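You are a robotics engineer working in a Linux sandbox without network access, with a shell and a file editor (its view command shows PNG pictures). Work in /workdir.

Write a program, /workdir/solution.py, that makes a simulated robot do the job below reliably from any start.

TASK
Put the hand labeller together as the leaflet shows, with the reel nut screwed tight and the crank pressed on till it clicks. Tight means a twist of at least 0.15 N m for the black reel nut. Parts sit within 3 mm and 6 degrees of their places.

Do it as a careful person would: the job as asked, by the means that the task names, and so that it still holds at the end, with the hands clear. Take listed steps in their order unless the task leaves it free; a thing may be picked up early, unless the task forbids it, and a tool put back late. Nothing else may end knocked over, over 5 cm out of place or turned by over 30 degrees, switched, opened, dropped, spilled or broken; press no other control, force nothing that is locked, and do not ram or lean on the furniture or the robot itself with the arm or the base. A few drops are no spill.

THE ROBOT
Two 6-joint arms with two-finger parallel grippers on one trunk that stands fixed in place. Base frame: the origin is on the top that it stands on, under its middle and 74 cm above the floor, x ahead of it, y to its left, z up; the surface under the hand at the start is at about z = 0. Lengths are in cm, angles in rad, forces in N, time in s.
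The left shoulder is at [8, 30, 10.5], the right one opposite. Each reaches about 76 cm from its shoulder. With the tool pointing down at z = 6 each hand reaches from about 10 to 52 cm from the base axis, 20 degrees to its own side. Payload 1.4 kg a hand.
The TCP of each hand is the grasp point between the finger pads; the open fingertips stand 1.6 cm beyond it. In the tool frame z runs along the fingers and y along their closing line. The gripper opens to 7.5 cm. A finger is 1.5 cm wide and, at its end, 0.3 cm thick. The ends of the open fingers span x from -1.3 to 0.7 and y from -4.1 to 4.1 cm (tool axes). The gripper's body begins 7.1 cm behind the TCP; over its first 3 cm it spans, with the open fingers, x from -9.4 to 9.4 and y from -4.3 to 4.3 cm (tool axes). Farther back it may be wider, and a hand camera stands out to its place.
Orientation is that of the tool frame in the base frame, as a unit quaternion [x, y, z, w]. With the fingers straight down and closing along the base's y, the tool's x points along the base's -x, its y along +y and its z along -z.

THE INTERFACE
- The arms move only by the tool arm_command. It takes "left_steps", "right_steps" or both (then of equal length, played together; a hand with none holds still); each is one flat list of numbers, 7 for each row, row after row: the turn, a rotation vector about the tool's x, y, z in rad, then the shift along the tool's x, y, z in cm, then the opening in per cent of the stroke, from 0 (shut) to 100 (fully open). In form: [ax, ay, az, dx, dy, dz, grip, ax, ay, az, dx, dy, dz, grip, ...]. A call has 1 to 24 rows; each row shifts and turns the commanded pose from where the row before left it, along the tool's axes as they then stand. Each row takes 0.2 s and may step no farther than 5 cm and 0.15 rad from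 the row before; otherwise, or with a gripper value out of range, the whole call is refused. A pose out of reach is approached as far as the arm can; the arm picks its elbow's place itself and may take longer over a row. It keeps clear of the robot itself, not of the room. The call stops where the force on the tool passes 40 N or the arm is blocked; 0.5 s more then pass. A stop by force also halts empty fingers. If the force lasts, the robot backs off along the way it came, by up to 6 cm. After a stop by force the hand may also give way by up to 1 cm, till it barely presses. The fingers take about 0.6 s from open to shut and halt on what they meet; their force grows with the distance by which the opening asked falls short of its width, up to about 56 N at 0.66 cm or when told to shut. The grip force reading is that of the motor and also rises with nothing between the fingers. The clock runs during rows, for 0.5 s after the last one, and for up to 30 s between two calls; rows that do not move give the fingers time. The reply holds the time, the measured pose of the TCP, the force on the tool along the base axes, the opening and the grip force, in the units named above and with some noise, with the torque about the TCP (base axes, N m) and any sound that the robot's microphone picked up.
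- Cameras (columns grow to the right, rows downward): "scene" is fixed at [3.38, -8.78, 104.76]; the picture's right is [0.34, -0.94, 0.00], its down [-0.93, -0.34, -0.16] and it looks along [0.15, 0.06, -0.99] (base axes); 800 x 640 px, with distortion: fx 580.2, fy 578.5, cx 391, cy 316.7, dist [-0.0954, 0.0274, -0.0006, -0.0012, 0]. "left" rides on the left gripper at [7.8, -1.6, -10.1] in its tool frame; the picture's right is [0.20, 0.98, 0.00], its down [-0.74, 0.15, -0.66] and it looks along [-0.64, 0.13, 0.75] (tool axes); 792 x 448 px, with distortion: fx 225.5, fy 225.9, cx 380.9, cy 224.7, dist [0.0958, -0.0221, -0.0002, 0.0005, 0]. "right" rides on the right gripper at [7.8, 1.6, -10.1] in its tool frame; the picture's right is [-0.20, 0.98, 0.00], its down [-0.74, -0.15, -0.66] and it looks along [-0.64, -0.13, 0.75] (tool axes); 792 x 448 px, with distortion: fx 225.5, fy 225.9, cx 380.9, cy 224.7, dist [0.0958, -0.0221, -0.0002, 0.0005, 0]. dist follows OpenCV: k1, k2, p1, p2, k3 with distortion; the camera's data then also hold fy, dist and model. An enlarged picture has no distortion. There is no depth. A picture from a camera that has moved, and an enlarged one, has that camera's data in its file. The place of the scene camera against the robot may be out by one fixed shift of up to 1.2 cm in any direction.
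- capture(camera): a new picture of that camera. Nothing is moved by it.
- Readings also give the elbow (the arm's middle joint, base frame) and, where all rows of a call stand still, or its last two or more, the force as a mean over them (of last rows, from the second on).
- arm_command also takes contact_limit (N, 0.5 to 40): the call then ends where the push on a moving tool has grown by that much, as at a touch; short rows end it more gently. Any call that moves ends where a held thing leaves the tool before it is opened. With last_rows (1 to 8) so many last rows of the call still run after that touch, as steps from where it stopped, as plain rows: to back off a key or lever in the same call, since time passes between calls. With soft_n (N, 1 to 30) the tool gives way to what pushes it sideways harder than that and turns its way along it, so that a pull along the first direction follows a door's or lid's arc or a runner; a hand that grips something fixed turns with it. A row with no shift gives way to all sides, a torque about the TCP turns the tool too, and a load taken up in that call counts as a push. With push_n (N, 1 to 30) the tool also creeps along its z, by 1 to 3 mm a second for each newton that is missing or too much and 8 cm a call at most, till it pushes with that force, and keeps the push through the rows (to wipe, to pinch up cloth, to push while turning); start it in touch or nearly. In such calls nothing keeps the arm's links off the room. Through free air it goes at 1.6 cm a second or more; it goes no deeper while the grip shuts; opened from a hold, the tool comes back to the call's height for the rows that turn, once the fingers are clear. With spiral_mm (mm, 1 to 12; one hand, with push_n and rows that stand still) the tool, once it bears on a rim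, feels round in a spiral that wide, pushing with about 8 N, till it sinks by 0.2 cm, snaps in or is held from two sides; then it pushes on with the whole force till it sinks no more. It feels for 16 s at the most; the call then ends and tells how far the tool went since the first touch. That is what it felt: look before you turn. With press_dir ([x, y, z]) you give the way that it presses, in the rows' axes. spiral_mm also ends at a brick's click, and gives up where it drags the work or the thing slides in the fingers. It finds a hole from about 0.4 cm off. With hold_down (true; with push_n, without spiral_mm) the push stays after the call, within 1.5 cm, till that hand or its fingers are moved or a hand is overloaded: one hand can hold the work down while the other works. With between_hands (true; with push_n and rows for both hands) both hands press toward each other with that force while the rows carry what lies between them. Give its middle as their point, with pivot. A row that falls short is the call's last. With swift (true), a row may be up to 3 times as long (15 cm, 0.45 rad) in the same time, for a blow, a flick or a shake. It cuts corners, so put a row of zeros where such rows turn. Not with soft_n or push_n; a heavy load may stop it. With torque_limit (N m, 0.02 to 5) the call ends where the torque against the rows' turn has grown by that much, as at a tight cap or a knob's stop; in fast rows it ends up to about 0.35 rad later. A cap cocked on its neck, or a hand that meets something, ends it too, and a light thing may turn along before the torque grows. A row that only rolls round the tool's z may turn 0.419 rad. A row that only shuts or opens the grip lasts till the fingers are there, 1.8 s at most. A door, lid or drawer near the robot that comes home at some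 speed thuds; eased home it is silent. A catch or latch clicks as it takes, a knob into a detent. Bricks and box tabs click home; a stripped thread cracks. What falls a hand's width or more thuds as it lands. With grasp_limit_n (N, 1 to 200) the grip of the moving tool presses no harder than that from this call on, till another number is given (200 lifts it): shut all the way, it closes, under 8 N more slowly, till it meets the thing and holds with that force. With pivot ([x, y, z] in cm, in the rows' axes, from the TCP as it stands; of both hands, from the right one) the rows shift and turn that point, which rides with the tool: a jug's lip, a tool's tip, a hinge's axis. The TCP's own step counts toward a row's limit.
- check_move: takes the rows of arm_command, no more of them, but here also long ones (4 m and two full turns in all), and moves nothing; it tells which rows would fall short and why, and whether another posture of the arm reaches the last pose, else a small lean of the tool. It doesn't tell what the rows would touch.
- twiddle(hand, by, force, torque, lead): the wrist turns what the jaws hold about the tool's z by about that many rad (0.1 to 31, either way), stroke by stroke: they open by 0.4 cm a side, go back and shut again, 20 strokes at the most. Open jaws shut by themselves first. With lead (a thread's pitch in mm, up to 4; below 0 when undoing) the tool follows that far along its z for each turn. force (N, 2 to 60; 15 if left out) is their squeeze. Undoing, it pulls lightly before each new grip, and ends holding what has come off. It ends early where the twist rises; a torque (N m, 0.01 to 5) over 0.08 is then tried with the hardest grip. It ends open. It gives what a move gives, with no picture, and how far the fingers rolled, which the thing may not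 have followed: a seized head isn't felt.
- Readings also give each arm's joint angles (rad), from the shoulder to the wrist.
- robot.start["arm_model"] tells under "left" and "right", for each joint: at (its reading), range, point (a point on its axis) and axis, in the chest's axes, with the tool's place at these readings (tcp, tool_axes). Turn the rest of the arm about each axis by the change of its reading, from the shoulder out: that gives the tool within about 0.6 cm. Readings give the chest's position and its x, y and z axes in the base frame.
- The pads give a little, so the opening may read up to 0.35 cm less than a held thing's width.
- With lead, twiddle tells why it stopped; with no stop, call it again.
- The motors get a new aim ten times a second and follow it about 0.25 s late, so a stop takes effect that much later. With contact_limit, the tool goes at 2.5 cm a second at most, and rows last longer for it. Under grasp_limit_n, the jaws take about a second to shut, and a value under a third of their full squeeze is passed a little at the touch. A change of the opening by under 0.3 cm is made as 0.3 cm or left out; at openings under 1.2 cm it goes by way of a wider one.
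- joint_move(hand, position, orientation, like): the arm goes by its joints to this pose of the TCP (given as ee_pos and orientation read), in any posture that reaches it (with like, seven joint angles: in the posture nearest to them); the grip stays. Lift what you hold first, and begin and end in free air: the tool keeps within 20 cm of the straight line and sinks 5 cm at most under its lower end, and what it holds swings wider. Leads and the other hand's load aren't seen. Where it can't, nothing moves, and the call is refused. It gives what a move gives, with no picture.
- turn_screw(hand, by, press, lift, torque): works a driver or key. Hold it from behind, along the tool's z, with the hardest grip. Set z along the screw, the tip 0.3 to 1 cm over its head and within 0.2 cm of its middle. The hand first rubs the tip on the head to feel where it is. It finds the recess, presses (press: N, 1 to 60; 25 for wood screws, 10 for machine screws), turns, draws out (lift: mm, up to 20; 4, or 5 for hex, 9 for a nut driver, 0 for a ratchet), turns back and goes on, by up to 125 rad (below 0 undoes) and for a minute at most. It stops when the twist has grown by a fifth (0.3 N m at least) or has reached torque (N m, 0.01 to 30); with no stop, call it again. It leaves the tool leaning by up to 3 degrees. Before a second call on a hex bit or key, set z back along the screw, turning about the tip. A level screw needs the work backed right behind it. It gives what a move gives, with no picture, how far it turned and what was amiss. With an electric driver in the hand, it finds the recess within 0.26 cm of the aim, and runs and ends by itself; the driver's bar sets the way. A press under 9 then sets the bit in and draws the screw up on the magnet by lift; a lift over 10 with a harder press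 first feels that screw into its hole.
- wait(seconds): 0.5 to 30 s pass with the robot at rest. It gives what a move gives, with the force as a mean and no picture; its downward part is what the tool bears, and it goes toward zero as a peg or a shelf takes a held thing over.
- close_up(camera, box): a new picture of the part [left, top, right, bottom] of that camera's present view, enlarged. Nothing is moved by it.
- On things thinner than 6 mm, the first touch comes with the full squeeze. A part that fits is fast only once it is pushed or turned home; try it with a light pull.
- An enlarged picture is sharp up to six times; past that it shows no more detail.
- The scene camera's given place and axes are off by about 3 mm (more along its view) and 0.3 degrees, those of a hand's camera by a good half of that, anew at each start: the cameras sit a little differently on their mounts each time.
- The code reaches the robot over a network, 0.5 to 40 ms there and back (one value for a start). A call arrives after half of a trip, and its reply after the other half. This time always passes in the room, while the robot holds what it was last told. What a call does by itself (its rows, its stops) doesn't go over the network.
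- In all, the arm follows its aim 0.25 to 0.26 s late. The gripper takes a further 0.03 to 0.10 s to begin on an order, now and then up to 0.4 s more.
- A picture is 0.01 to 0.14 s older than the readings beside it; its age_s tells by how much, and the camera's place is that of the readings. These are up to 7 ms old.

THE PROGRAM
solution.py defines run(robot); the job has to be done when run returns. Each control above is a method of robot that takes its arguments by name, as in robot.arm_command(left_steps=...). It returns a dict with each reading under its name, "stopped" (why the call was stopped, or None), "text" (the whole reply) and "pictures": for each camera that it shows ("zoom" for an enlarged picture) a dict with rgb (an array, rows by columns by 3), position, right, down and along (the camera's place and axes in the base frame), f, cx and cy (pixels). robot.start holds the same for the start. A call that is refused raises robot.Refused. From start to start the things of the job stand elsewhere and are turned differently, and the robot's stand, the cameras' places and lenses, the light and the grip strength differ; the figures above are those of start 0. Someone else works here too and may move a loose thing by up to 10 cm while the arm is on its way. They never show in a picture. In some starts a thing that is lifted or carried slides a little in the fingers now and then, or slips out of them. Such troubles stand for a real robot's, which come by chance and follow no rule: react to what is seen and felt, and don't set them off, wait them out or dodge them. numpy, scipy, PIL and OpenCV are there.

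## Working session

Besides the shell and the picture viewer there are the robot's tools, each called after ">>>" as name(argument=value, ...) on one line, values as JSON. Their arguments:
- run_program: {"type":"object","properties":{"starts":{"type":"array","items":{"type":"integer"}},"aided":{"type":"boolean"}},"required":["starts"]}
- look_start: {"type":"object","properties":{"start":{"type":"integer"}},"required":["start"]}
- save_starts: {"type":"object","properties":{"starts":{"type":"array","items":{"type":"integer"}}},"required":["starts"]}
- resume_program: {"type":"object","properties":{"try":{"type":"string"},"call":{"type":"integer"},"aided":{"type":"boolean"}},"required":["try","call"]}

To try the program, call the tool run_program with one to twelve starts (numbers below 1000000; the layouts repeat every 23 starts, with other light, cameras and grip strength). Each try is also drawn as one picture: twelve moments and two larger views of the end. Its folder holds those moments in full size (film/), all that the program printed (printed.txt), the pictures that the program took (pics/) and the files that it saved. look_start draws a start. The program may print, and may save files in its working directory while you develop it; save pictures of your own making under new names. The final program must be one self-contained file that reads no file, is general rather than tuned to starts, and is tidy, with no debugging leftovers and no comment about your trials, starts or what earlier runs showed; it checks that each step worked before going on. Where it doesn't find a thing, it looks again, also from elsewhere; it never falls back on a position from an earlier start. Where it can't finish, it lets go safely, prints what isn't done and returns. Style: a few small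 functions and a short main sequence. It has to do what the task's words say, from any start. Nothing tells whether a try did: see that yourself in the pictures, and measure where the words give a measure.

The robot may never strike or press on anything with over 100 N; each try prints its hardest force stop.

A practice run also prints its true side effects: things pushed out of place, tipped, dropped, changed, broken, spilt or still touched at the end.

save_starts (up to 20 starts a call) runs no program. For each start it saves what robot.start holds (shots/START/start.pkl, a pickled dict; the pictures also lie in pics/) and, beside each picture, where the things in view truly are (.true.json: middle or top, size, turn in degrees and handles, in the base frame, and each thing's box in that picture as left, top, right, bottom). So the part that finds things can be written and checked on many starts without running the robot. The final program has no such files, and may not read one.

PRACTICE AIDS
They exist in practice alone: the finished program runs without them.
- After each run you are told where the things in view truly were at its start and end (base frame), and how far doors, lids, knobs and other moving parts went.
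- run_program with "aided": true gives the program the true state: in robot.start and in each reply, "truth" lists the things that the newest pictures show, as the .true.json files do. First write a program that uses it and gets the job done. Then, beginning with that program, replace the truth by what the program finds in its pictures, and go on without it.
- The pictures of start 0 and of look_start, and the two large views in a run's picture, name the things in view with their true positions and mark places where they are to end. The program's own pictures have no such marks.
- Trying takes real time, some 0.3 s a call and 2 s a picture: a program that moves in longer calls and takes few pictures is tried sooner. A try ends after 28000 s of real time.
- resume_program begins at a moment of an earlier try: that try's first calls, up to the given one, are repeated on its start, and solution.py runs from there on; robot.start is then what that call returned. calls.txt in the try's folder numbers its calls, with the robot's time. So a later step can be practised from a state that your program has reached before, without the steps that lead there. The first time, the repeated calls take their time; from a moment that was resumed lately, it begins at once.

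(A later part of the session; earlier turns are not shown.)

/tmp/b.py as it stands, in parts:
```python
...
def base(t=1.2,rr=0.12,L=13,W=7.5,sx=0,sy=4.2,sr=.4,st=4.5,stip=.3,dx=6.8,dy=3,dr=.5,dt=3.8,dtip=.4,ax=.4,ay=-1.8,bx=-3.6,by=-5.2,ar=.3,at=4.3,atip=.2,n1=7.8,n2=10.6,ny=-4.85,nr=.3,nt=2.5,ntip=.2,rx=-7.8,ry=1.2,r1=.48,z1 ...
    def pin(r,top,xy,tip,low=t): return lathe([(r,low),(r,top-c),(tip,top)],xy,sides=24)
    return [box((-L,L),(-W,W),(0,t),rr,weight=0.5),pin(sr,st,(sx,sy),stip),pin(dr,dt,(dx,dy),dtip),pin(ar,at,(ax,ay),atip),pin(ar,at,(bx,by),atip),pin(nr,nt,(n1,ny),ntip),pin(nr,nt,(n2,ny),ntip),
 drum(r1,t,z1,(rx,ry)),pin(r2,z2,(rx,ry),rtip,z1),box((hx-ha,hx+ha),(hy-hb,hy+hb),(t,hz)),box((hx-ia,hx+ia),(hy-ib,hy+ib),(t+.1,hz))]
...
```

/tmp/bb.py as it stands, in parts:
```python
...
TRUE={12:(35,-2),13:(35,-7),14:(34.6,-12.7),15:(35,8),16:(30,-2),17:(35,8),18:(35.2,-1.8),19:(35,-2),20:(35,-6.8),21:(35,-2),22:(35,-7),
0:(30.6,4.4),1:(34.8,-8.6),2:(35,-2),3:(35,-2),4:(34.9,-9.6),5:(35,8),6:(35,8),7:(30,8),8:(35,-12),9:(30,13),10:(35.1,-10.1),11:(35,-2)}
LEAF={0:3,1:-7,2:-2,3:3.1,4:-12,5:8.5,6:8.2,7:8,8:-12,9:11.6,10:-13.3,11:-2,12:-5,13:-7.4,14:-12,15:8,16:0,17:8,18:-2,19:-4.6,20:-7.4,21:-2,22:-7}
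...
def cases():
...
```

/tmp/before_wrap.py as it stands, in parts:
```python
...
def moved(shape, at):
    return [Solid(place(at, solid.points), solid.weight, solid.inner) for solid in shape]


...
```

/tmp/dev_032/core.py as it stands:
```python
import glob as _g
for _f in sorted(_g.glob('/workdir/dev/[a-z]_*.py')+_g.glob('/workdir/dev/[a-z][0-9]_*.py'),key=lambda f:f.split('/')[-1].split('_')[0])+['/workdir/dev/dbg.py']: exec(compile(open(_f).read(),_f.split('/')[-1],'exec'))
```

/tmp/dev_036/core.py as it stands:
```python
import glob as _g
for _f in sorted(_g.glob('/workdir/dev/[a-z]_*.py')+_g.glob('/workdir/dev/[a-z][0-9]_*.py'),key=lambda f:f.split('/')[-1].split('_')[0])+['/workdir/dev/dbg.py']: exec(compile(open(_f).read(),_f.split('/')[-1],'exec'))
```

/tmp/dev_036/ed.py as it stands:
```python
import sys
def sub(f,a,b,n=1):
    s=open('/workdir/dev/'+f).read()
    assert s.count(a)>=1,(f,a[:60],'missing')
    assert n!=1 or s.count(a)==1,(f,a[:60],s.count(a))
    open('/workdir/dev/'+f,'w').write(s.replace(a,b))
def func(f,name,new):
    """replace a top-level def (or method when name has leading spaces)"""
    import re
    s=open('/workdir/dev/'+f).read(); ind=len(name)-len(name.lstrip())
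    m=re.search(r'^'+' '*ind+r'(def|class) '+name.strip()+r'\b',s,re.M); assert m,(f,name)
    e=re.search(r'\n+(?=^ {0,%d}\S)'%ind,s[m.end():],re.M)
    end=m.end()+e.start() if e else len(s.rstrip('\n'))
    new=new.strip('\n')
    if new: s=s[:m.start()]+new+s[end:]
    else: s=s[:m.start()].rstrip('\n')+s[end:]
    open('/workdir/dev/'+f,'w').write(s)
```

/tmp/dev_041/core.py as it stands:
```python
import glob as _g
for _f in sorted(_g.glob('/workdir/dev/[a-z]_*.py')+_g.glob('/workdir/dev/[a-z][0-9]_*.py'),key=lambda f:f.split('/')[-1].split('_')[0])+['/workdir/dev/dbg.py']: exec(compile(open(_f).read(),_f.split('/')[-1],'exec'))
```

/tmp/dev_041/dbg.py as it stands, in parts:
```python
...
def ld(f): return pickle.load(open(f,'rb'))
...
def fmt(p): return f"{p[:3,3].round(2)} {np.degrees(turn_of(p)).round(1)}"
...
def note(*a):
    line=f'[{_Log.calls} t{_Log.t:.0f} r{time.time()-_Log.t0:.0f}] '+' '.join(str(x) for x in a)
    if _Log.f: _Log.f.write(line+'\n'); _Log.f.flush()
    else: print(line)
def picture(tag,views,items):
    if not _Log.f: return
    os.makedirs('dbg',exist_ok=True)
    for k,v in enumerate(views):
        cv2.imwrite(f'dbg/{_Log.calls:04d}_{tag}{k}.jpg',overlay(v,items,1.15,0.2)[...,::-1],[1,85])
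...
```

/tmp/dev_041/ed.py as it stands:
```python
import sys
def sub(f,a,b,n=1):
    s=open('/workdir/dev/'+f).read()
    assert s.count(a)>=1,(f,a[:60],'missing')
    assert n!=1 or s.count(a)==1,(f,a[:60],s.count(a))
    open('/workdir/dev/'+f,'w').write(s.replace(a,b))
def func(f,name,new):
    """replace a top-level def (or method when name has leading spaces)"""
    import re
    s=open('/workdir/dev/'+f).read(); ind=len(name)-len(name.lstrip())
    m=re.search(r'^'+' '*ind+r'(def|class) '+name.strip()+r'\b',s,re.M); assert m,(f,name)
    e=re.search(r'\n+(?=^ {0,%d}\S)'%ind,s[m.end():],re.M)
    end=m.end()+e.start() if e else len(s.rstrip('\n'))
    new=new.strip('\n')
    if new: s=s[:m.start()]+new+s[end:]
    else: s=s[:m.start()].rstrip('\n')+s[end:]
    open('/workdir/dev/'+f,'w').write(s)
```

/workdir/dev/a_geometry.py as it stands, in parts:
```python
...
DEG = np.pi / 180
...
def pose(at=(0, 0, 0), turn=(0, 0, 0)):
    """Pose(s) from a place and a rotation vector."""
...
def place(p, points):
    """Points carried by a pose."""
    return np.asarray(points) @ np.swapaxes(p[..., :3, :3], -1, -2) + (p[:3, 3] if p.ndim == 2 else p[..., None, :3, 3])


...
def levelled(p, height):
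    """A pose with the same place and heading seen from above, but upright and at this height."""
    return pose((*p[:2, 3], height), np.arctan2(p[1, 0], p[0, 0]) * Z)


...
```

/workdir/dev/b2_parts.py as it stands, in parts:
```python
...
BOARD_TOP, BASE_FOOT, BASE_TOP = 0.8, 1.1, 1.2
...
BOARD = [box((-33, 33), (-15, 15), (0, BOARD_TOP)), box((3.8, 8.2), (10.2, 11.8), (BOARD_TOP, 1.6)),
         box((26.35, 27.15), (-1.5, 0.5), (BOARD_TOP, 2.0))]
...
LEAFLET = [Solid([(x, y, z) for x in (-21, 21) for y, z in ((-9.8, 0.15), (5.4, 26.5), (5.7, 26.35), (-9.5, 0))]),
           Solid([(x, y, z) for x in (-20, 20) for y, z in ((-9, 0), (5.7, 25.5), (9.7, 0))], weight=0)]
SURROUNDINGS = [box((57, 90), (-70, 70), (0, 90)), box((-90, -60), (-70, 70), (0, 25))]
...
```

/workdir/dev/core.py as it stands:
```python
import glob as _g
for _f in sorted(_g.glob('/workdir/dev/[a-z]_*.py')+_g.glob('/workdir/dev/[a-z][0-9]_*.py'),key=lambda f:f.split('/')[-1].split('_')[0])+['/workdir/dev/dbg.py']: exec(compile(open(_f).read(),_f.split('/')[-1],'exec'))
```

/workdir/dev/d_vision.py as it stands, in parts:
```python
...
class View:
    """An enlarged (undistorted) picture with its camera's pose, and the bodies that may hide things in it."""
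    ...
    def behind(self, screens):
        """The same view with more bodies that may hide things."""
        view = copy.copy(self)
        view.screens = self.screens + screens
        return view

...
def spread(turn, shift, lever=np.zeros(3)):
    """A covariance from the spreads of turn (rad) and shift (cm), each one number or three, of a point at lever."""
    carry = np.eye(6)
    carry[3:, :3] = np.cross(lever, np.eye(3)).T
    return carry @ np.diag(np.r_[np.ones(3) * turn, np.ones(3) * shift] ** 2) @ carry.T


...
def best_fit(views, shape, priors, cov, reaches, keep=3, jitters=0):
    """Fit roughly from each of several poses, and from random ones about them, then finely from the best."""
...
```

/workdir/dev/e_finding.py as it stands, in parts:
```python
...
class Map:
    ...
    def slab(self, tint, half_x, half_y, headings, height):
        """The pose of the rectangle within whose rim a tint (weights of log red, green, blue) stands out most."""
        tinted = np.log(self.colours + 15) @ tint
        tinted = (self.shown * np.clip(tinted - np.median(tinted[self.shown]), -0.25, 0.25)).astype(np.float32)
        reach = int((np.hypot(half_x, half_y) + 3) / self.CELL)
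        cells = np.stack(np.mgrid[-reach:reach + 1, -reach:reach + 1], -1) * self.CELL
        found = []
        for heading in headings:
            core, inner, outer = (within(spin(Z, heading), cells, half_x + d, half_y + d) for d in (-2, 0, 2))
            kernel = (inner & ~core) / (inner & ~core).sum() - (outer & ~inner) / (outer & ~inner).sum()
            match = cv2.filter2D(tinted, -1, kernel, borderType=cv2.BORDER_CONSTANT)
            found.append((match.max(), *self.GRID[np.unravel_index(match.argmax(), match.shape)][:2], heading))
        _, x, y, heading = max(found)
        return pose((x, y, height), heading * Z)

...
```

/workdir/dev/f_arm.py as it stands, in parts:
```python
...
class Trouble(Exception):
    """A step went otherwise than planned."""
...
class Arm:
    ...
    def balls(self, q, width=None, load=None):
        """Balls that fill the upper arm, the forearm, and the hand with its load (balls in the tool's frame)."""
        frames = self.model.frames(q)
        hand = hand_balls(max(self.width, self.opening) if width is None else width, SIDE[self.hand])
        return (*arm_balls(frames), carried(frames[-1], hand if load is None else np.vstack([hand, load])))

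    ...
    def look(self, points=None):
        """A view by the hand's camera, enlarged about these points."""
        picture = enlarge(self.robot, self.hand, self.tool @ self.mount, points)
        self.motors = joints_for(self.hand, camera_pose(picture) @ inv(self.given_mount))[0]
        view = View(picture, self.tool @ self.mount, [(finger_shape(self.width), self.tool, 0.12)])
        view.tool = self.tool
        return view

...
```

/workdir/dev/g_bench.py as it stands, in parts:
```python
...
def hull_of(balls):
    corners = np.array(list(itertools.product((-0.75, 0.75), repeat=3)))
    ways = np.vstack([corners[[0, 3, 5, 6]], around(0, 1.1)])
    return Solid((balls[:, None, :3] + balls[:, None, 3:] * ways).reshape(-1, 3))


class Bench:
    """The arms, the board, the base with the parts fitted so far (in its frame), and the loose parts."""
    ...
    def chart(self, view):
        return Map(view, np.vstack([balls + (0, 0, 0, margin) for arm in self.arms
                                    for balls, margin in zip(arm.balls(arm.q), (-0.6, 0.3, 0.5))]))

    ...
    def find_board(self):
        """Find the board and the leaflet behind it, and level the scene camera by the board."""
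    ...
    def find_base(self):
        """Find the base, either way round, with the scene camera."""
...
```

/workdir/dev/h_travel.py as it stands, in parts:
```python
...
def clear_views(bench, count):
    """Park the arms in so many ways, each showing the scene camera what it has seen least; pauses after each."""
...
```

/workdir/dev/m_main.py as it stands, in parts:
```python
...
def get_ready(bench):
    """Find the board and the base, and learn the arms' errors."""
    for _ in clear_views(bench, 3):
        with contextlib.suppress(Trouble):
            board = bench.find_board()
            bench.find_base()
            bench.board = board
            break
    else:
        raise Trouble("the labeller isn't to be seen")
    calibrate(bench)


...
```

View /workdir/pics/s.png

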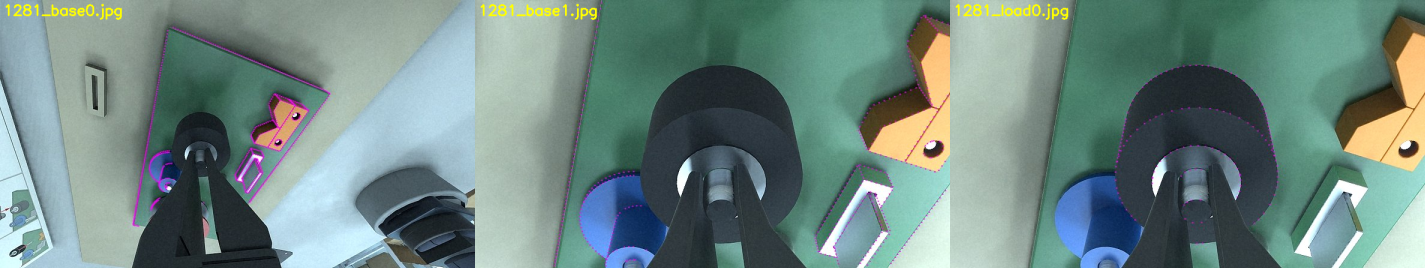

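```bash
cd /workdir; python3 - <<'E'
exec(open('dev/ed.py').read())
sub('e_finding.py','''        tinted = (self.shown * np.clip(tinted - np.median(tinted[self.shown]), -0.25, 0.25)).astype(np.float32)''',
'''        tinted = np.clip(tinted - np.median(tinted[self.shown]), -0.25, 0.25)
        tinted = np.where(self.shown, tinted, 0.12).astype(np.float32)  # what is hidden may be either''')
E
cat > /tmp/t1.py <<'E'
exec(open('/tmp/bb.py').read())
for s,b in cases():
    out=[]; note=lambda *a: out.append(a)
    view=b.look(); ch=b.chart(view)
    g=ch.slab((1,0,-1),33,15,np.arange(-120,-59,2.5)*DEG,0); tr=TRUE[s%23]
    g2=ch.slab((-0.5, 1, -0.5), 13, 7.5, np.arange(0, 180, 5) * DEG, BASE_FOOT)
    try: at=b.find_board(); lf=b.furniture[-2].points.mean(0); r=f"{(at[:2,3]-tr).round(1)} {out[0][-1]} leaf {place(at,lf)[1]-LEAF[s%23]:.1f} {out[1][-1]}"
    except Trouble as e: r=str(e)
    print(s,(g[:2,3]-tr).round(1),r,'base',(g2[:2,3]-tr+(2,0)).round(1))
E
python3 /tmp/t1.py
```

```text
52 [-1.  0.] [-0.7  0.3] 0.72 leaf 0.2 0.73 base [-0.5  0.5]
51 [0.5 1.8] [0.6 1.7] 0.68 leaf 1.6 0.76 base [0.8 2. ]
50 [-0.4 -0.4] [-0.1 -0.5] 0.63 leaf -0.5 0.76 base [ 0.1 -0.7]
49 [-0.5  0.8] [-0.2  0.7] 0.72 leaf 0.0 0.74 base [0.  0.5]
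48 [-0.5  0.2] [-0.   0.3] 0.56 leaf 0.2 0.74 base [0.2 0.2]
47 [-0.5 -0.4] [-0.1 -0.6] 0.68 leaf -0.6 0.8 base [-0.  -0.9]
46 [-0.6 -1.4] [-0.1 -1.3] 0.51 leaf -0.2 0.75 base [ 0.4 -0.4]
45 [-0.8 -0.2] [-0.4 -0.1] 0.65 leaf -0.0 0.73 base [-0.2 -0.2]
44 [0.  0.5] [0.2 0.4] 0.65 leaf 0.5 0.75 base [0.5 0.2]
43 [-0.5  1.3] [-0.1  1.2] 0.68 leaf 1.0 0.68 base [0. 1.]
42 [-1.2  1. ] [-0.8  1. ] 0.68 leaf 1.1 0.72 base [-0.8  0.8]
41 [ 0.8 -0.4] [ 1.3 -0.4] 0.64 leaf -0.4 0.76 base [ 1.3 -0.7]
40 [0.  0.2] [0.1 0.3] 0.72 leaf 0.4 0.72 base [0.2 0.2]
39 [-1.  0.] [-0.6  0.1] 0.6 leaf 0.1 0.65 base [-0.2  0. ]
38 [0.2 0. ] [0.4 0.1] 0.68 leaf 0.3 0.73 base [0.5 0.5]
37 [0.4 0.2] [0.5 0.2] 0.5 leaf -0.0 0.67 base [0.9 0.2]
36 [0.  0.2] [0.6 0.1] 0.7 leaf 0.1 0.76 base [0.5 0. ]
35 [0.2 0.5] [0.6 0.5] 0.68 leaf 0.5 0.77 base [0.8 0.2]
19 [0.8 0.2] [1.  0.3] 0.73 leaf -0.2 0.75 base [1.  0.2]
18 [-1.  -0.7] [-0.7 -0.8] 0.66 leaf -1.4 0.77 base [-0.7 -1. ]
10 [ 0.4 -0.9] [ 0.8 -0.9] 0.68 leaf -1.0 0.78 base [ 0.9 -1.2]
7 [0.  0.5] [0.2 0.6] 0.7 leaf 0.6 0.75 base [0.2 0.8]
4 [-0.4 -0.4] [ 0.3 -0.5] 0.61 leaf -0.7 0.72 base [ 0.4 -0.7]
22 [-0.2  0. ] [ 0.1 -0.2] 0.66 leaf -0.1 0.78 base [ 0.2 -0.2]
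21 [0.  0.8] [0.3 0.7] 0.61 leaf 0.8 0.72 base [0.5 0.5]
20 [ 0.2 -0.7] [ 0.4 -0.8] 0.7 leaf -0.9 0.74 base [ 0.5 -1. ]
2 [-1.2  0. ] [-1.1  0.1] 0.7 leaf 0.2 0.69 base [-0.8  0. ]
13 [-0.8 -0.5] [-0.3 -0.7] 0.55 leaf -0.5 0.82 base [ 0.  -0.8]
12 [-1.   0.8] [-0.5  0.7] 0.67 leaf 0.3 0.71 base [-0.5  0.8]
17 [0.  0.2] [0.4 0.6] 0.74 leaf 0.7 0.78 base [0.5 0.8]
16 [-0.2  0.2] [ 0.5 -0.3] 0.52 leaf -0.4 0.67 base [ 0.8 -0.5]
0 [ 0.4 -0.4] [ 1.  -0.1] 0.68 leaf -0.3 0.76 base [ 0.9 -0.2]
15 [0. 0.] [0.6 0.4] 0.63 leaf 0.2 0.76 base [0.8 0.5]
14 [0.4 0.4] [0.9 0.2] 0.61 leaf -0.0 0.73 base [ 0.9 -0.1]
5 [0.5 1. ] [0.9 1.2] 0.65 leaf 1.1 0.78 base [1.  1.2]
3 [0.2 0.8] [0.8 0.9] 0.7 leaf 1.0 0.76 base [0.8 0.8]
```

>>> save_starts(starts=[1000,1001,1002,1003,1004,1005,1006,1007,1008,1009,1010,1011,1012,1013,1014,1015,1016,1017,1018,1019])

```text
shots/1000: start.pkl, pics/000_scene.true.json, pics/000_right.true.json, pics/000_left.true.json
shots/1001: start.pkl, pics/000_scene.true.json, pics/000_right.true.json, pics/000_left.true.json
shots/1002: start.pkl, pics/000_scene.true.json, pics/000_right.true.json, pics/000_left.true.json
shots/1003: start.pkl, pics/000_scene.true.json, pics/000_right.true.json, pics/000_left.true.json
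shots/1004: start.pkl, pics/000_scene.true.json, pics/000_right.true.json, pics/000_left.true.json
shots/1005: start.pkl, pics/000_scene.true.json, pics/000_right.true.json, pics/000_left.true.json
shots/1006: start.pkl, pics/000_scene.true.json, pics/000_right.true.json, pics/000_left.true.json
shots/1007: start.pkl, pics/000_scene.true.json, pics/000_right.true.json, pics/000_left.true.json
shots/1008: start.pkl, pics/000_scene.true.json, pics/000_right.true.json, pics/000_left.true.json
shots/1009: start.pkl, pics/000_scene.true.json, pics/000_right.true.json, pics/000_left.true.json
shots/1010: start.pkl, pics/000_scene.true.json, pics/000_right.true.json, pics/000_left.true.json
shots/1011: start.pkl, pics/000_scene.true.json, pics/000_right.true.json, pics/000_left.true.json
shots/1012: start.pkl, pics/000_scene.true.json, pics/000_right.true.json, pics/000_left.true.json
shots/1013: start.pkl, pics/000_scene.true.json, pics/000_right.true.json, pics/000_left.true.json
shots/1014: start.pkl, pics/000_scene.true.json, pics/000_right.true.json, pics/000_left.true.json
shots/1015: start.pkl, pics/000_scene.true.json, pics/000_right.true.json, pics/000_left.true.json
shots/1016: start.pkl, pics/000_scene.true.json, pics/000_right.true.json, pics/000_left.true.json
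shots/1017: start.pkl, pics/000_scene.true.json, pics/000_right.true.json, pics/000_left.true.json
shots/1018: start.pkl, pics/000_scene.true.json, pics/000_right.true.json, pics/000_left.true.json
shots/1019: start.pkl, pics/000_scene.true.json, pics/000_right.true.json, pics/000_left.true.json
```

>>> save_starts(starts=[1020,1021,1022,1023,1024,1025,1026,1027,1028,1029,1030,1031,1032,1033,1034,1035,1036,1037,1038,1039])

```text
shots/1020: start.pkl, pics/000_scene.true.json, pics/000_right.true.json, pics/000_left.true.json
shots/1021: start.pkl, pics/000_scene.true.json, pics/000_right.true.json, pics/000_left.true.json
shots/1022: start.pkl, pics/000_scene.true.json, pics/000_right.true.json, pics/000_left.true.json
shots/1023: start.pkl, pics/000_scene.true.json, pics/000_right.true.json, pics/000_left.true.json
shots/1024: start.pkl, pics/000_scene.true.json, pics/000_right.true.json, pics/000_left.true.json
shots/1025: start.pkl, pics/000_scene.true.json, pics/000_right.true.json, pics/000_left.true.json
shots/1026: start.pkl, pics/000_scene.true.json, pics/000_right.true.json, pics/000_left.true.json
shots/1027: start.pkl, pics/000_scene.true.json, pics/000_right.true.json, pics/000_left.true.json
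shots/1028: start.pkl, pics/000_scene.true.json, pics/000_right.true.json, pics/000_left.true.json
shots/1029: start.pkl, pics/000_scene.true.json, pics/000_right.true.json, pics/000_left.true.json
shots/1030: start.pkl, pics/000_scene.true.json, pics/000_right.true.json, pics/000_left.true.json
shots/1031: start.pkl, pics/000_scene.true.json, pics/000_right.true.json, pics/000_left.true.json
shots/1032: start.pkl, pics/000_scene.true.json, pics/000_right.true.json, pics/000_left.true.json
shots/1033: start.pkl, pics/000_scene.true.json, pics/000_right.true.json, pics/000_left.true.json
shots/1034: start.pkl, pics/000_scene.true.json, pics/000_right.true.json, pics/000_left.true.json
shots/1035: start.pkl, pics/000_scene.true.json, pics/000_right.true.json, pics/000_left.true.json
shots/1036: start.pkl, pics/000_scene.true.json, pics/000_right.true.json, pics/000_left.true.json
shots/1037: start.pkl, pics/000_scene.true.json, pics/000_right.true.json, pics/000_left.true.json
shots/1038: start.pkl, pics/000_scene.true.json, pics/000_right.true.json, pics/000_left.true.json
shots/1039: start.pkl, pics/000_scene.true.json, pics/000_right.true.json, pics/000_left.true.json
```

```bash
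cd /workdir; cat >> /tmp/bb.py <<'E'
def hard(rng):
    for s in rng:
        class R: start=ld(f'/workdir/shots/{s}/start.pkl')
        b=Bench(R); p=dict(R.start['pictures']['scene'])
        K=np.array([[p['f'],0,p['cx']],[0,p['fy'],p['cy']],[0,0,1]]); K2=K.copy(); K2[1,1]=p['f']
        p['rgb']=cv2.undistort(np.ascontiguousarray(p['rgb']),K,np.array(p['dist']),None,K2)
        b.look=lambda points=None,p=p,b=b: View(p,b.camera)
        yield s,b
def report(gen):
    global note
    for s,b in gen:
        out=[]; note=lambda *a: out.append(a); tr=np.array(TRUE[s%23]); cam=b.camera[:3,3].round(); t0=time.time()
        try:
            at=b.find_board(); lf=b.furniture[-2].points.mean(0); r=f"{(at[:2,3]-tr).round(1)} {out[0][-1]} leaf {place(at,lf)[1]-LEAF[s%23]-at[1,3]+tr[1]:.1f} {out[1][-1]}"
            b.find_base(); r+=f" base rel {(b.base[:2,3]-at[:2,3]+(2,0)-((2.4,5.2) if s%23==11 else 0)*np.ones(2)).round(1)} {out[2][-1]}"
        except Trouble as e: r=str(e)+str(out[-1][1:])
        print(s,cam,re.sub(' +',' ',r),f'{time.time()-t0:.0f}s',flush=True)
E
cat > /tmp/t2.py <<'E'
exec(open('/tmp/bb.py').read())
report(hard(range(1000,1040)))
E
python3 /tmp/t2.py
```

```text
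1000 [ -4.  -2. 103.] [0.2 0.9] 0.54 leaf -0.2 0.63 base rel [ 0. -0.1] 0.67 1s
1001 [-14.   4.  99.] [-0.2 0.3] 0.6 leaf 0.1 0.66 base rel [ 0.1 -0.1] 0.67 1s
1002 [  6.   6. 109.] [-0.5 0.2] 0.62 leaf -0.1 0.73 base rel [-0.1 -0.1] 0.67 1s
1003 [  5.  15. 107.] [ 0.8 -0.5] 0.51 leaf -0.1 0.74 base rel [-0.1 -0.2] 0.64 1s
1004 [  5. -22. 103.] [-0.5 1. ] 0.61 leaf 0.1 0.77 base rel [-0.1 0.1] 0.63 1s
1005 [-10.  12. 104.] [-0.3 0.2] 0.56 leaf 0.1 0.69 base rel [-0. -0.1] 0.7 1s
1006 [  1. -16. 103.] [-0.1 0.3] 0.68 leaf -0.0 0.77 base rel [-0.1 0.1] 0.66 1s
1007 [  4.  -3. 105.] [-0.5 -0.3] 0.6 leaf -0.4 0.76 base rel [-0.1 -0.1] 0.65 1s
1008 [  2.  11. 104.] [1.4 0.2] 0.56 leaf 0.1 0.72 base rel [-0.1 -0.1] 0.61 1s
1009 [  8.   9. 106.] [-0.3 -0.2] 0.64 leaf 0.0 0.76 base rel [-0.1 -0.1] 0.67 1s
1010 [ 10.   7. 104.] [ 0.2 -0.8] 0.54 leaf 0.2 0.73 base rel [-0.1 -0. ] 0.64 1s
1011 [-10.  15. 105.] [ 0.2 -0.3] 0.56 leaf 0.3 0.77 base rel [-0.1 -0. ] 0.65 1s
1012 [  1.  -3. 105.] [ 0.8 -0.2] 0.66 leaf -0.3 0.78 base rel [-0. 0.2] 0.61 1s
1013 [ 9. 24. 98.] [-0.2 0.4] 0.59 leaf -0.1 0.73 base rel [ 0. -0.2] 0.63 1s
1014 [ -7.   6. 101.] [-0. -0.] 0.55 leaf 0.2 0.67 base rel [-0.1 -0.1] 0.64 1s
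1015 [  5.   5. 106.] [-0.5 -0.3] 0.64 leaf -0.4 0.7 base rel [-0.1 -0.1] 0.65 1s
1016 [ -2.  12. 101.] [-0.5 0.9] 0.54 leaf -0.1 0.73 base rel [-0.1 -0.2] 0.65 1s
1017 [  3.  -3. 104.] [0.1 0.1] 0.57 leaf -0.2 0.72 base rel [-0.1 -0. ] 0.64 1s
1018 [  4. -13. 110.] [1. 0.4] 0.67 leaf -0.0 0.79 base rel [-0.1 0.2] 0.67 1s
1019 [ -5.  -0. 102.] [0.8 0.2] 0.62 leaf -0.1 0.76 base rel [-0. 0.2] 0.61 1s
1020 [  3.  13. 108.] [1.4 0.6] 0.47 leaf 0.1 0.73 base rel [-0.1 -0.1] 0.62 1s
1021 [ -7. -14. 104.] [0.2 0.4] 0.55 leaf 0.1 0.75 base rel [-0.1 0.1] 0.64 1s
1022 [  6.   8. 105.] [0.8 0.9] 0.52 leaf -0.2 0.72 base rel [-0.1 -0.2] 0.63 1s
1023 [ 10.   6. 106.] [-0. -0.4] 0.62 leaf 0.2 0.68 base rel [ 0. -0.] 0.64 1s
1024 [  5.  -2. 104.] [ 0. -0.5] 0.62 leaf -0.5 0.75 base rel [-0.1 -0.1] 0.66 1s
1025 [ -3.   5. 106.] [ 0.6 -0.1] 0.5 leaf -0.0 0.71 base rel [-0.1 -0.1] 0.61 1s
1026 [ -4. -19. 107.] [0.3 0.8] 0.53 leaf 0.3 0.6 base rel [-0.1 -0.2] 0.64 1s
1027 [  9.  -8. 106.] [-0. 0.2] 0.6 leaf -0.1 0.74 base rel [-0.1 0.1] 0.68 1s
1028 [  4.   3. 109.] [ 1. -0.6] 0.65 leaf 0.2 0.72 base rel [-0.1 -0.1] 0.67 1s
1029 [ -0. -17. 102.] [ 0.2 -0.1] 0.68 leaf -0.0 0.78 base rel [-0.1 0.1] 0.64 1s
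1030 [ -1.   4. 104.] [-0.1 0.2] 0.6 leaf 0.2 0.75 base rel [-0.1 -0.1] 0.65 1s
1031 [ -0.  13. 102.] [0.2 0.5] 0.65 leaf -0.0 0.76 base rel [-0.1 -0.1] 0.67 1s
1032 [ 10.  23. 103.] [ 1.2 -0.5] 0.65 leaf -0.4 0.62 base rel [-0.1 -0.3] 0.67 1s
1033 [  8.   1. 104.] [1. 0.1] 0.56 leaf 0.1 0.72 base rel [-0.1 -0.1] 0.66 1s
1034 [ -6.  11. 107.] [ 0.1 -0.9] 0.56 leaf 0.3 0.74 base rel [-0.1 0.1] 0.65 1s
1035 [  3.  -5. 105.] [-0.3 0.3] 0.57 leaf -0.1 0.73 base rel [-0.1 0.1] 0.58 1s
1036 [ 2. 14. 99.] [ 0.7 -0.6] 0.55 leaf -0.2 0.76 base rel [-0.1 -0.2] 0.63 1s
1037 [ -3.  -3. 103.] [0.2 0. ] 0.58 leaf -0.1 0.64 base rel [-0.1 0. ] 0.65 1s
1038 [ -0.   8. 104.] [0.9 0.7] 0.67 leaf 0.1 0.72 base rel [-0.1 -0.1] 0.66 1s
1039 [  8.   5. 105.] [0.9 0.2] 0.49 leaf -0.1 0.71 base rel [-0.1 -0.2] 0.63 1s
```

```bash
cd /workdir; python3 - <<'E'
exec(open('dev/ed.py').read())
func('g_bench.py','    find_board','''
    def find_board(self, least):
        """Find the board and the leaflet behind it, and level the scene camera by the board."""
        view = self.look().behind([([hull_of(balls) for balls in arm.balls(arm.q)], np.eye(4), 0) for arm in self.arms])
        guess = self.chart(view).slab((1, 0, -1), 33, 15, np.arange(-120, -59, 2.5) * DEG, 0)
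        guesses, reaches = guess @ pose(np.outer((0, -1, 1), X)), (2, 1, 0.6, 0.4)
        found = best_fit([view], BOARD, guesses, spread((0.01, 0.01, 0.03), 1), reaches, keep=6, jitters=6)
        note("board", fmt(found.at), round(found.score, 2))  # DEV
        picture("board", [view], [(BOARD, found.at)])  # DEV
        if found.score < least:
            raise Trouble("the board isn't to be seen")
        guesses = found.at @ pose([(x, 27.3, 0) for x in range(-9, 10, 3)])
        leaflet = best_fit([view], LEAFLET, guesses, spread((0.003, 0.003, 0.03), (0.5, 2, 0.05)), reaches, jitters=4)
        note("leaflet", fmt(inv(found.at) @ leaflet.at), round(leaflet.score, 2))  # DEV
        places = [leaflet.at] if leaflet.score > 0.5 else guesses[[1, -2]]  # if it doesn't show, it gets a wide berth
        self.furniture = BOARD + SURROUNDINGS + [s for at in places for s in moved(LEAFLET, inv(found.at) @ at)]
        self.camera = levelled(found.at, 0) @ inv(found.at) @ self.camera
        return levelled(found.at, 0)
''')
sub('m_main.py','''    for _ in clear_views(bench, 3):
        with contextlib.suppress(Trouble):
            board = bench.find_board()
''','''    for least, _ in zip((0.55, 0.5, 0.35), clear_views(bench, 3)):
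        with contextlib.suppress(Trouble):
            board = bench.find_board(least)
''')
E
sed -i 's/b.find_board()/b.find_board(0.3)/' /tmp/bb.py
cat > /tmp/t2.py <<'E'
exec(open('/tmp/bb.py').read())
report(cases() if sys.argv[1]=='a' else hard(range(1000,1040)))
E
(python3 /tmp/t2.py b > /tmp/b.txt &  python3 /tmp/t2.py a; wait); awk '{print $0}' /tmp/b.txt | sed 's/.*\] \(0\.[0-9]*\) leaf \([-0-9.]*\) \([0-9.]*\) base rel \(.*\) [0-9]s/\1 \2 \3 \4/' | sort | head -8
```

```text
52 [  5. -11. 111.] [-0.7 0.3] 0.72 leaf -0.1 0.74 base rel [-0. 0.] 0.7 1s
51 [  7. -11. 104.] [0.6 1.7] 0.68 leaf -0.1 0.77 base rel [-0.1 0.1] 0.7 1s
50 [  9.   8. 105.] [-0.1 -0.5] 0.63 leaf -0.0 0.76 base rel [-0.1 -0.1] 0.66 1s
49 [ 11.   6. 106.] [-0.2 0.7] 0.72 leaf -0.7 0.74 base rel [-0.1 -0.1] 0.69 1s
48 [-19.   8. 134.] [0. 0.3] 0.56 leaf -0.1 0.74 base rel [-0. -0.1] 0.67 1s
47 [  4.  10. 101.] [-0.1 -0.6] 0.68 leaf 0.0 0.8 base rel [-0.1 -0.1] 0.69 1s
46 [-15. -42.  87.] [ 0.1 -0.6] 0.67 leaf 0.4 0.81 base rel [0. 0.] 0.68 1s
45 [  3.   3. 110.] [-0.4 -0.1] 0.65 leaf 0.1 0.73 base rel [-0.1 -0.1] 0.66 1s
44 [ 12.  12. 103.] [0.2 0.4] 0.65 leaf 0.1 0.75 base rel [-0.1 -0.1] 0.69 1s
43 [  1.  11. 104.] [-0.1 1.2] 0.67 leaf -0.2 0.67 base rel [-0.1 -0.2] 0.7 1s
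42 [ -1.   8. 103.] [-0.8 0.9] 0.68 leaf 0.1 0.73 base rel [-0.1 -0.1] 0.69 1s
41 [ -1.   5. 104.] [ 1.3 -0.4] 0.64 leaf 0.1 0.76 base rel [-0.1 -0.1] 0.69 1s
40 [ 11.   7. 107.] [0.1 0.3] 0.72 leaf 0.2 0.72 base rel [-0.1 -0. ] 0.69 1s
39 [ -9.   7. 106.] [-0.6 0.1] 0.6 leaf 0.0 0.65 base rel [ 0. -0.1] 0.69 1s
38 [  9. -24. 102.] [0.4 0.1] 0.68 leaf 0.2 0.66 base rel [-0.1 0.1] 0.65 1s
37 [-10. -22. 105.] [0.5 0.2] 0.59 leaf -0.3 0.67 base rel [ 0. -0.2] 0.7 1s
36 [ -0.  12. 106.] [0.6 0.1] 0.7 leaf -0.0 0.76 base rel [-0.1 -0.2] 0.69 1s
35 [  6.   3. 104.] [0.6 0.5] 0.68 leaf -0.0 0.77 base rel [-0.1 -0.1] 0.69 1s
19 [  9.   2. 106.] [1. 0.3] 0.73 leaf 0.2 0.78 base rel [-0.1 -0.1] 0.68 1s
18 [ 11.   6. 106.] [-0.7 -0.8] 0.66 leaf -0.6 0.77 base rel [-0.1 -0.1] 0.66 1s
10 [  3.  13. 103.] [ 0.8 -0.9] 0.68 leaf -0.1 0.78 base rel [-0.1 -0.1] 0.69 1s
7 [  4.   1. 105.] [0.2 0.6] 0.7 leaf -0.1 0.75 base rel [-0.1 -0. ] 0.66 1s
4 [ -7.  21. 135.] [ 0.3 -0.5] 0.61 leaf -0.2 0.72 base rel [-0.1 -0.2] 0.65 1s
22 [ -6.  12. 106.] [ 0.1 -0.2] 0.66 leaf 0.1 0.78 base rel [-0.1 -0.1] 0.69 1s
21 [  5.   7. 103.] [0.3 0.7] 0.61 leaf 0.2 0.73 base rel [-0. -0.1] 0.71 1s
20 [  7.  11. 105.] [ 0.4 -0.8] 0.7 leaf -0.1 0.74 base rel [-0. -0.1] 0.67 1s
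2 [ -0.   1. 103.] [-1.1 0.1] 0.7 leaf 0.1 0.69 base rel [-0. -0.1] 0.66 1s
13 [-30.  50. 119.] [-0.4 -0.4] 0.66 leaf -0.2 0.83 base rel [ 0.1 -0. ] 0.66 1s
12 [ -3.  -2. 102.] [-0.5 0.7] 0.67 leaf -0.4 0.71 base rel [-0.1 -0.1] 0.69 1s
17 [  3. -16. 103.] [0.4 0.6] 0.74 leaf 0.1 0.78 base rel [-0.1 0.1] 0.7 1s
16 [-18.  48.  86.] [ 0.4 -0.3] 0.59 leaf -0.1 0.79 base rel [0. 0.] 0.62 1s
0 [  3.  -9. 105.] [ 1. -0.1] 0.68 leaf -0.2 0.76 base rel [-0.1 0. ] 0.66 1s
15 [ -8. -15. 101.] [0.6 0.4] 0.63 leaf -0.1 0.76 base rel [ 0. -0.] 0.68 1s
14 [ -1.  16. 105.] [0.9 0.3] 0.61 leaf -0.3 0.75 base rel [-0.1 -0.3] 0.65 1s
5 [  1. -15. 101.] [0.9 1.2] 0.65 leaf -0.1 0.78 base rel [-0.1 0.1] 0.65 1s
3 [  7.   7. 106.] [0.8 0.9] 0.7 leaf 0.1 0.76 base rel [-0.1 -0.2] 0.69 1s
0.55 0.1 0.76 [-0.1 -0.1] 0.62
0.56 -0.0 0.72 [-0.1 -0.1] 0.61
0.56 -0.1 0.78 [-0. -0.4] 0.59
0.56 -0.2 0.64 [ 0. -0.1] 0.67
0.58 -0.1 0.75 [-0.1 -0.2] 0.63
0.58 -0.2 0.76 [-0.1 -0.1] 0.63
0.58 0.2 0.68 [-0.1 -0.1] 0.64
0.58 0.3 0.74 [-0.1 0. ] 0.63
```

```bash
cd /workdir && ls dev && cat dev/h_travel.py
```

```text
a_geometry.py
b2_parts.py
b_shapes.py
ba.py
basegroups.pkl
build.py
c_arm.py
core.py
d_vision.py
dbg.py
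e_finding.py
ed.py
f_arm.py
fit_arm_error.py
fit_finger.py
fit_parts.py
g_bench.py
h_travel.py
i_survey.py
j_plan.py
k_steps.py
l.sh
l_finish.py
lib0.py
lib1.py
m_main.py
main_dev.txt
plan_test.py
sheet.py
show.py
summ.py
surv.py


# ---------------------------------------------------------------- getting about

def clearances(arm, q, bodies, width=None, load=None):
    """The least distance of the arm, at these joint angles, from each solid of bodies and from its own upper arm."""
    upper, fore, hand = arm.balls(np.atleast_2d(q), width, load)
    rough = hand[:, (hand[0, :, 3] > 1) | (np.arange(hand.shape[1]) % 8 == 0), None]
    own = norm(rough[..., :3] - upper[:, None, :, :3], axis=-1) - rough[..., 3] - upper[:, None, :, 3]
    return np.r_[gaps(np.concatenate([fore, hand], 1), bodies), min(own.min() - 1.2, 3.0)]


def load_of(kind, hold):
    """Balls that fill a held part, in the tool's frame."""
    points = np.vstack([s.middle + share * (s.points[::1 + len(s.points) // 16] - s.middle)
                        for s in kind.shape if not s.inner for share in ((1, 1, 1), (0.4, 0.4, 1))])
    return np.column_stack([place(hold, points), np.full(len(points), 0.2)])


def raised(arm, q, height):
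    """Joint angles with the tool at least this high, straight above its place as far as the joints allow."""
    tool = arm.model.tool(q)
    if tool[2, 3] >= height:
        return q
    tool[2, 3] = height
    lowest, highest = LOWEST + (0.1, 0.1, 0.55, 0.1, 0.1, 0.1), HIGHEST - 0.1
    return np.clip(arm.model.solve(tool)[0], np.minimum(q, lowest), np.maximum(q, highest))


def rise(arm, height):
    """Take the hand straight up by this much."""
    q, start = arm.q, arm.tool[2, 3]
    arm.follow([raised(arm, q, start + share * height) for share in (0.25, 0.5, 0.75, 1)], 1.5)


def travel(bench, arm, goal):
    """Take the arm to these joint angles by a way that is high and clear."""
    bodies, start = bench.bodies(arm), arm.q
    load = load_of(arm.held.kind, arm.hold) if arm.held else None
    ends = clearances(arm, np.array([start, goal]), bodies, load=load)
    needed = np.minimum(2.0, ends - 0.25 * np.abs(ends) - 0.1)
    for attempt in range(80):
        height = (10, 13, 17, 23)[attempt % 4]
        way = [start, raised(arm, start, height), raised(arm, goal, height), goal]
        if attempt >= 4:
            detour = (way[1] + way[2]) / 2 + RANDOM.normal(0, 0.2 + attempt / 150, 6)
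            way.insert(2, np.clip(detour, LOWEST + 0.3, HIGHEST - 0.3))
        legs = (np.linspace(a, b, 3 + int(10 * np.abs(a - b).max())) for a, b in zip(way, way[1:]))
        if all(arm.model.solve(arm.model.tool(leg))[1].min() > -0.05
               and (clearances(arm, leg, bodies, load=load) > needed).all() for leg in legs):
            note("travel", arm.hand, attempt, goal.round(2))  # DEV
            maybe_drop(arm, way)  # DEV
            if arm.follow(way[1:]):
                raise Trouble("the arm was stopped on its way")
            return
    raise Trouble("there is no clear way for the arm")


def park(bench, arm, choice=0):
    """Take the arm out of the other's way."""
    if np.abs(arm.q - arm.parkings()[choice]).max() > 0.15:
        travel(bench, arm, arm.parkings()[choice])


def clear_views(bench, count):
    """Park the arms in so many ways, each showing the scene camera what it has seen least; pauses after each."""
    points = np.array([(x, y, 1.5) for x in range(8, 53, 2) for y in range(-46, 47, 2) if x > 20 or abs(y) < 22])
    eye, wanted = bench.camera[:3, 3], 1.0 + 3 * (norm(points - 31 * X, axis=1) < 18)
    for _ in range(count):
        for arm in bench.arms:
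            balls = np.concatenate(arm.balls(arm.parkings()), 1)[:, :, None]
            hidden = (norm(np.cross(balls[..., :3] - eye, unit(points - eye)), axis=-1) < balls[..., 3]).any(1)
            choice = np.argmin(hidden @ wanted / wanted.sum() + 0.01 * (np.arange(len(hidden)) > 0))
            note("park", arm.hand, choice, hidden.mean(1).round(2))  # DEV
            park(bench, arm, choice)
            wanted *= 1 + 30 * hidden[choice]
        yield


def viewpoints(bench, arm, target, count):
    """Joint angles, each unlike the ones before, at which the hand's camera sees a point clear of the fingers."""
    q = RANDOM.uniform((-1.7, -0.6, 0.6, -0.2, -0.6, -1.5), (1.7, 1.3, 2.8, 1.35, 0.6, 1.5), (30000, 6))
    tools, eye = arm.model.tool(q), arm.mount[:3, 3]
    local = place(inv(tools), target[None])[:, 0]
    off_axis, distance = angle_between(local - eye, X - eye), norm(local - eye, axis=1)
    steep = angle_between(place(tools, eye[None])[:, 0] - target, Z) < 0.9
    covered = np.any([solid.hides(local, eye, 1.5) for solid in finger_shape(STROKE)], 0)
    usable = (tools[:, 2, 3] > 12) & (tools[:, 2, 2] < -0.75) & steep & ~covered & (off_axis < 0.7)
    q = q[usable][np.argsort((off_axis + distance / 25)[usable])[:40]]
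    bodies, apart = bench.bodies(arm), np.linspace(9, 8, len(q))
    while count and apart.max(initial=0) > 0:
        best = apart.argmax()
        apart[best] = 0
        if clearances(arm, q[best], bodies).min() > 2.5:
            apart, count = np.minimum(apart, norm(q - q[best], axis=1)), count - 1
            yield q[best]


def stations(bench, point, count):
    """Take the nearer hand to so many places from which it sees a point; gives its arm at each."""
    arm = bench.arms[int(point[1] < 0)]
    park(bench, bench.other(arm))
    arm.opening = STROKE
    for q in viewpoints(bench, arm, point, count):
        travel(bench, arm, q)
        yield arm


def calibrate(bench):
    """Learn each arm's errors from views of the base, and bring the scene camera into line with the arms."""
    first = bench.base
    for arm in bench.arms:
        arm.find_mount()
        seen = 0
        for q in viewpoints(bench, arm, bench.base[:3, 3], 8):
            travel(bench, arm, q)
            try:
                bench.sight_base(arm, [arm.look(place(bench.base, BASE[0].points * 1.2))])
                seen += 1
            except Trouble:
                continue
            if seen == 4:
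                break
        park(bench, arm)
        note("errors", arm.hand, (arm.model.errors[:12] / DEG).round(1), arm.model.errors[12:15].round(2), arm.model.errors[18:21].round(2), (arm.model.errors[21] / DEG).round(2), fmt(bench.base))  # DEV
    shift = bench.base @ inv(first)
    bench.camera, bench.board = shift @ bench.camera, shift @ bench.board
```

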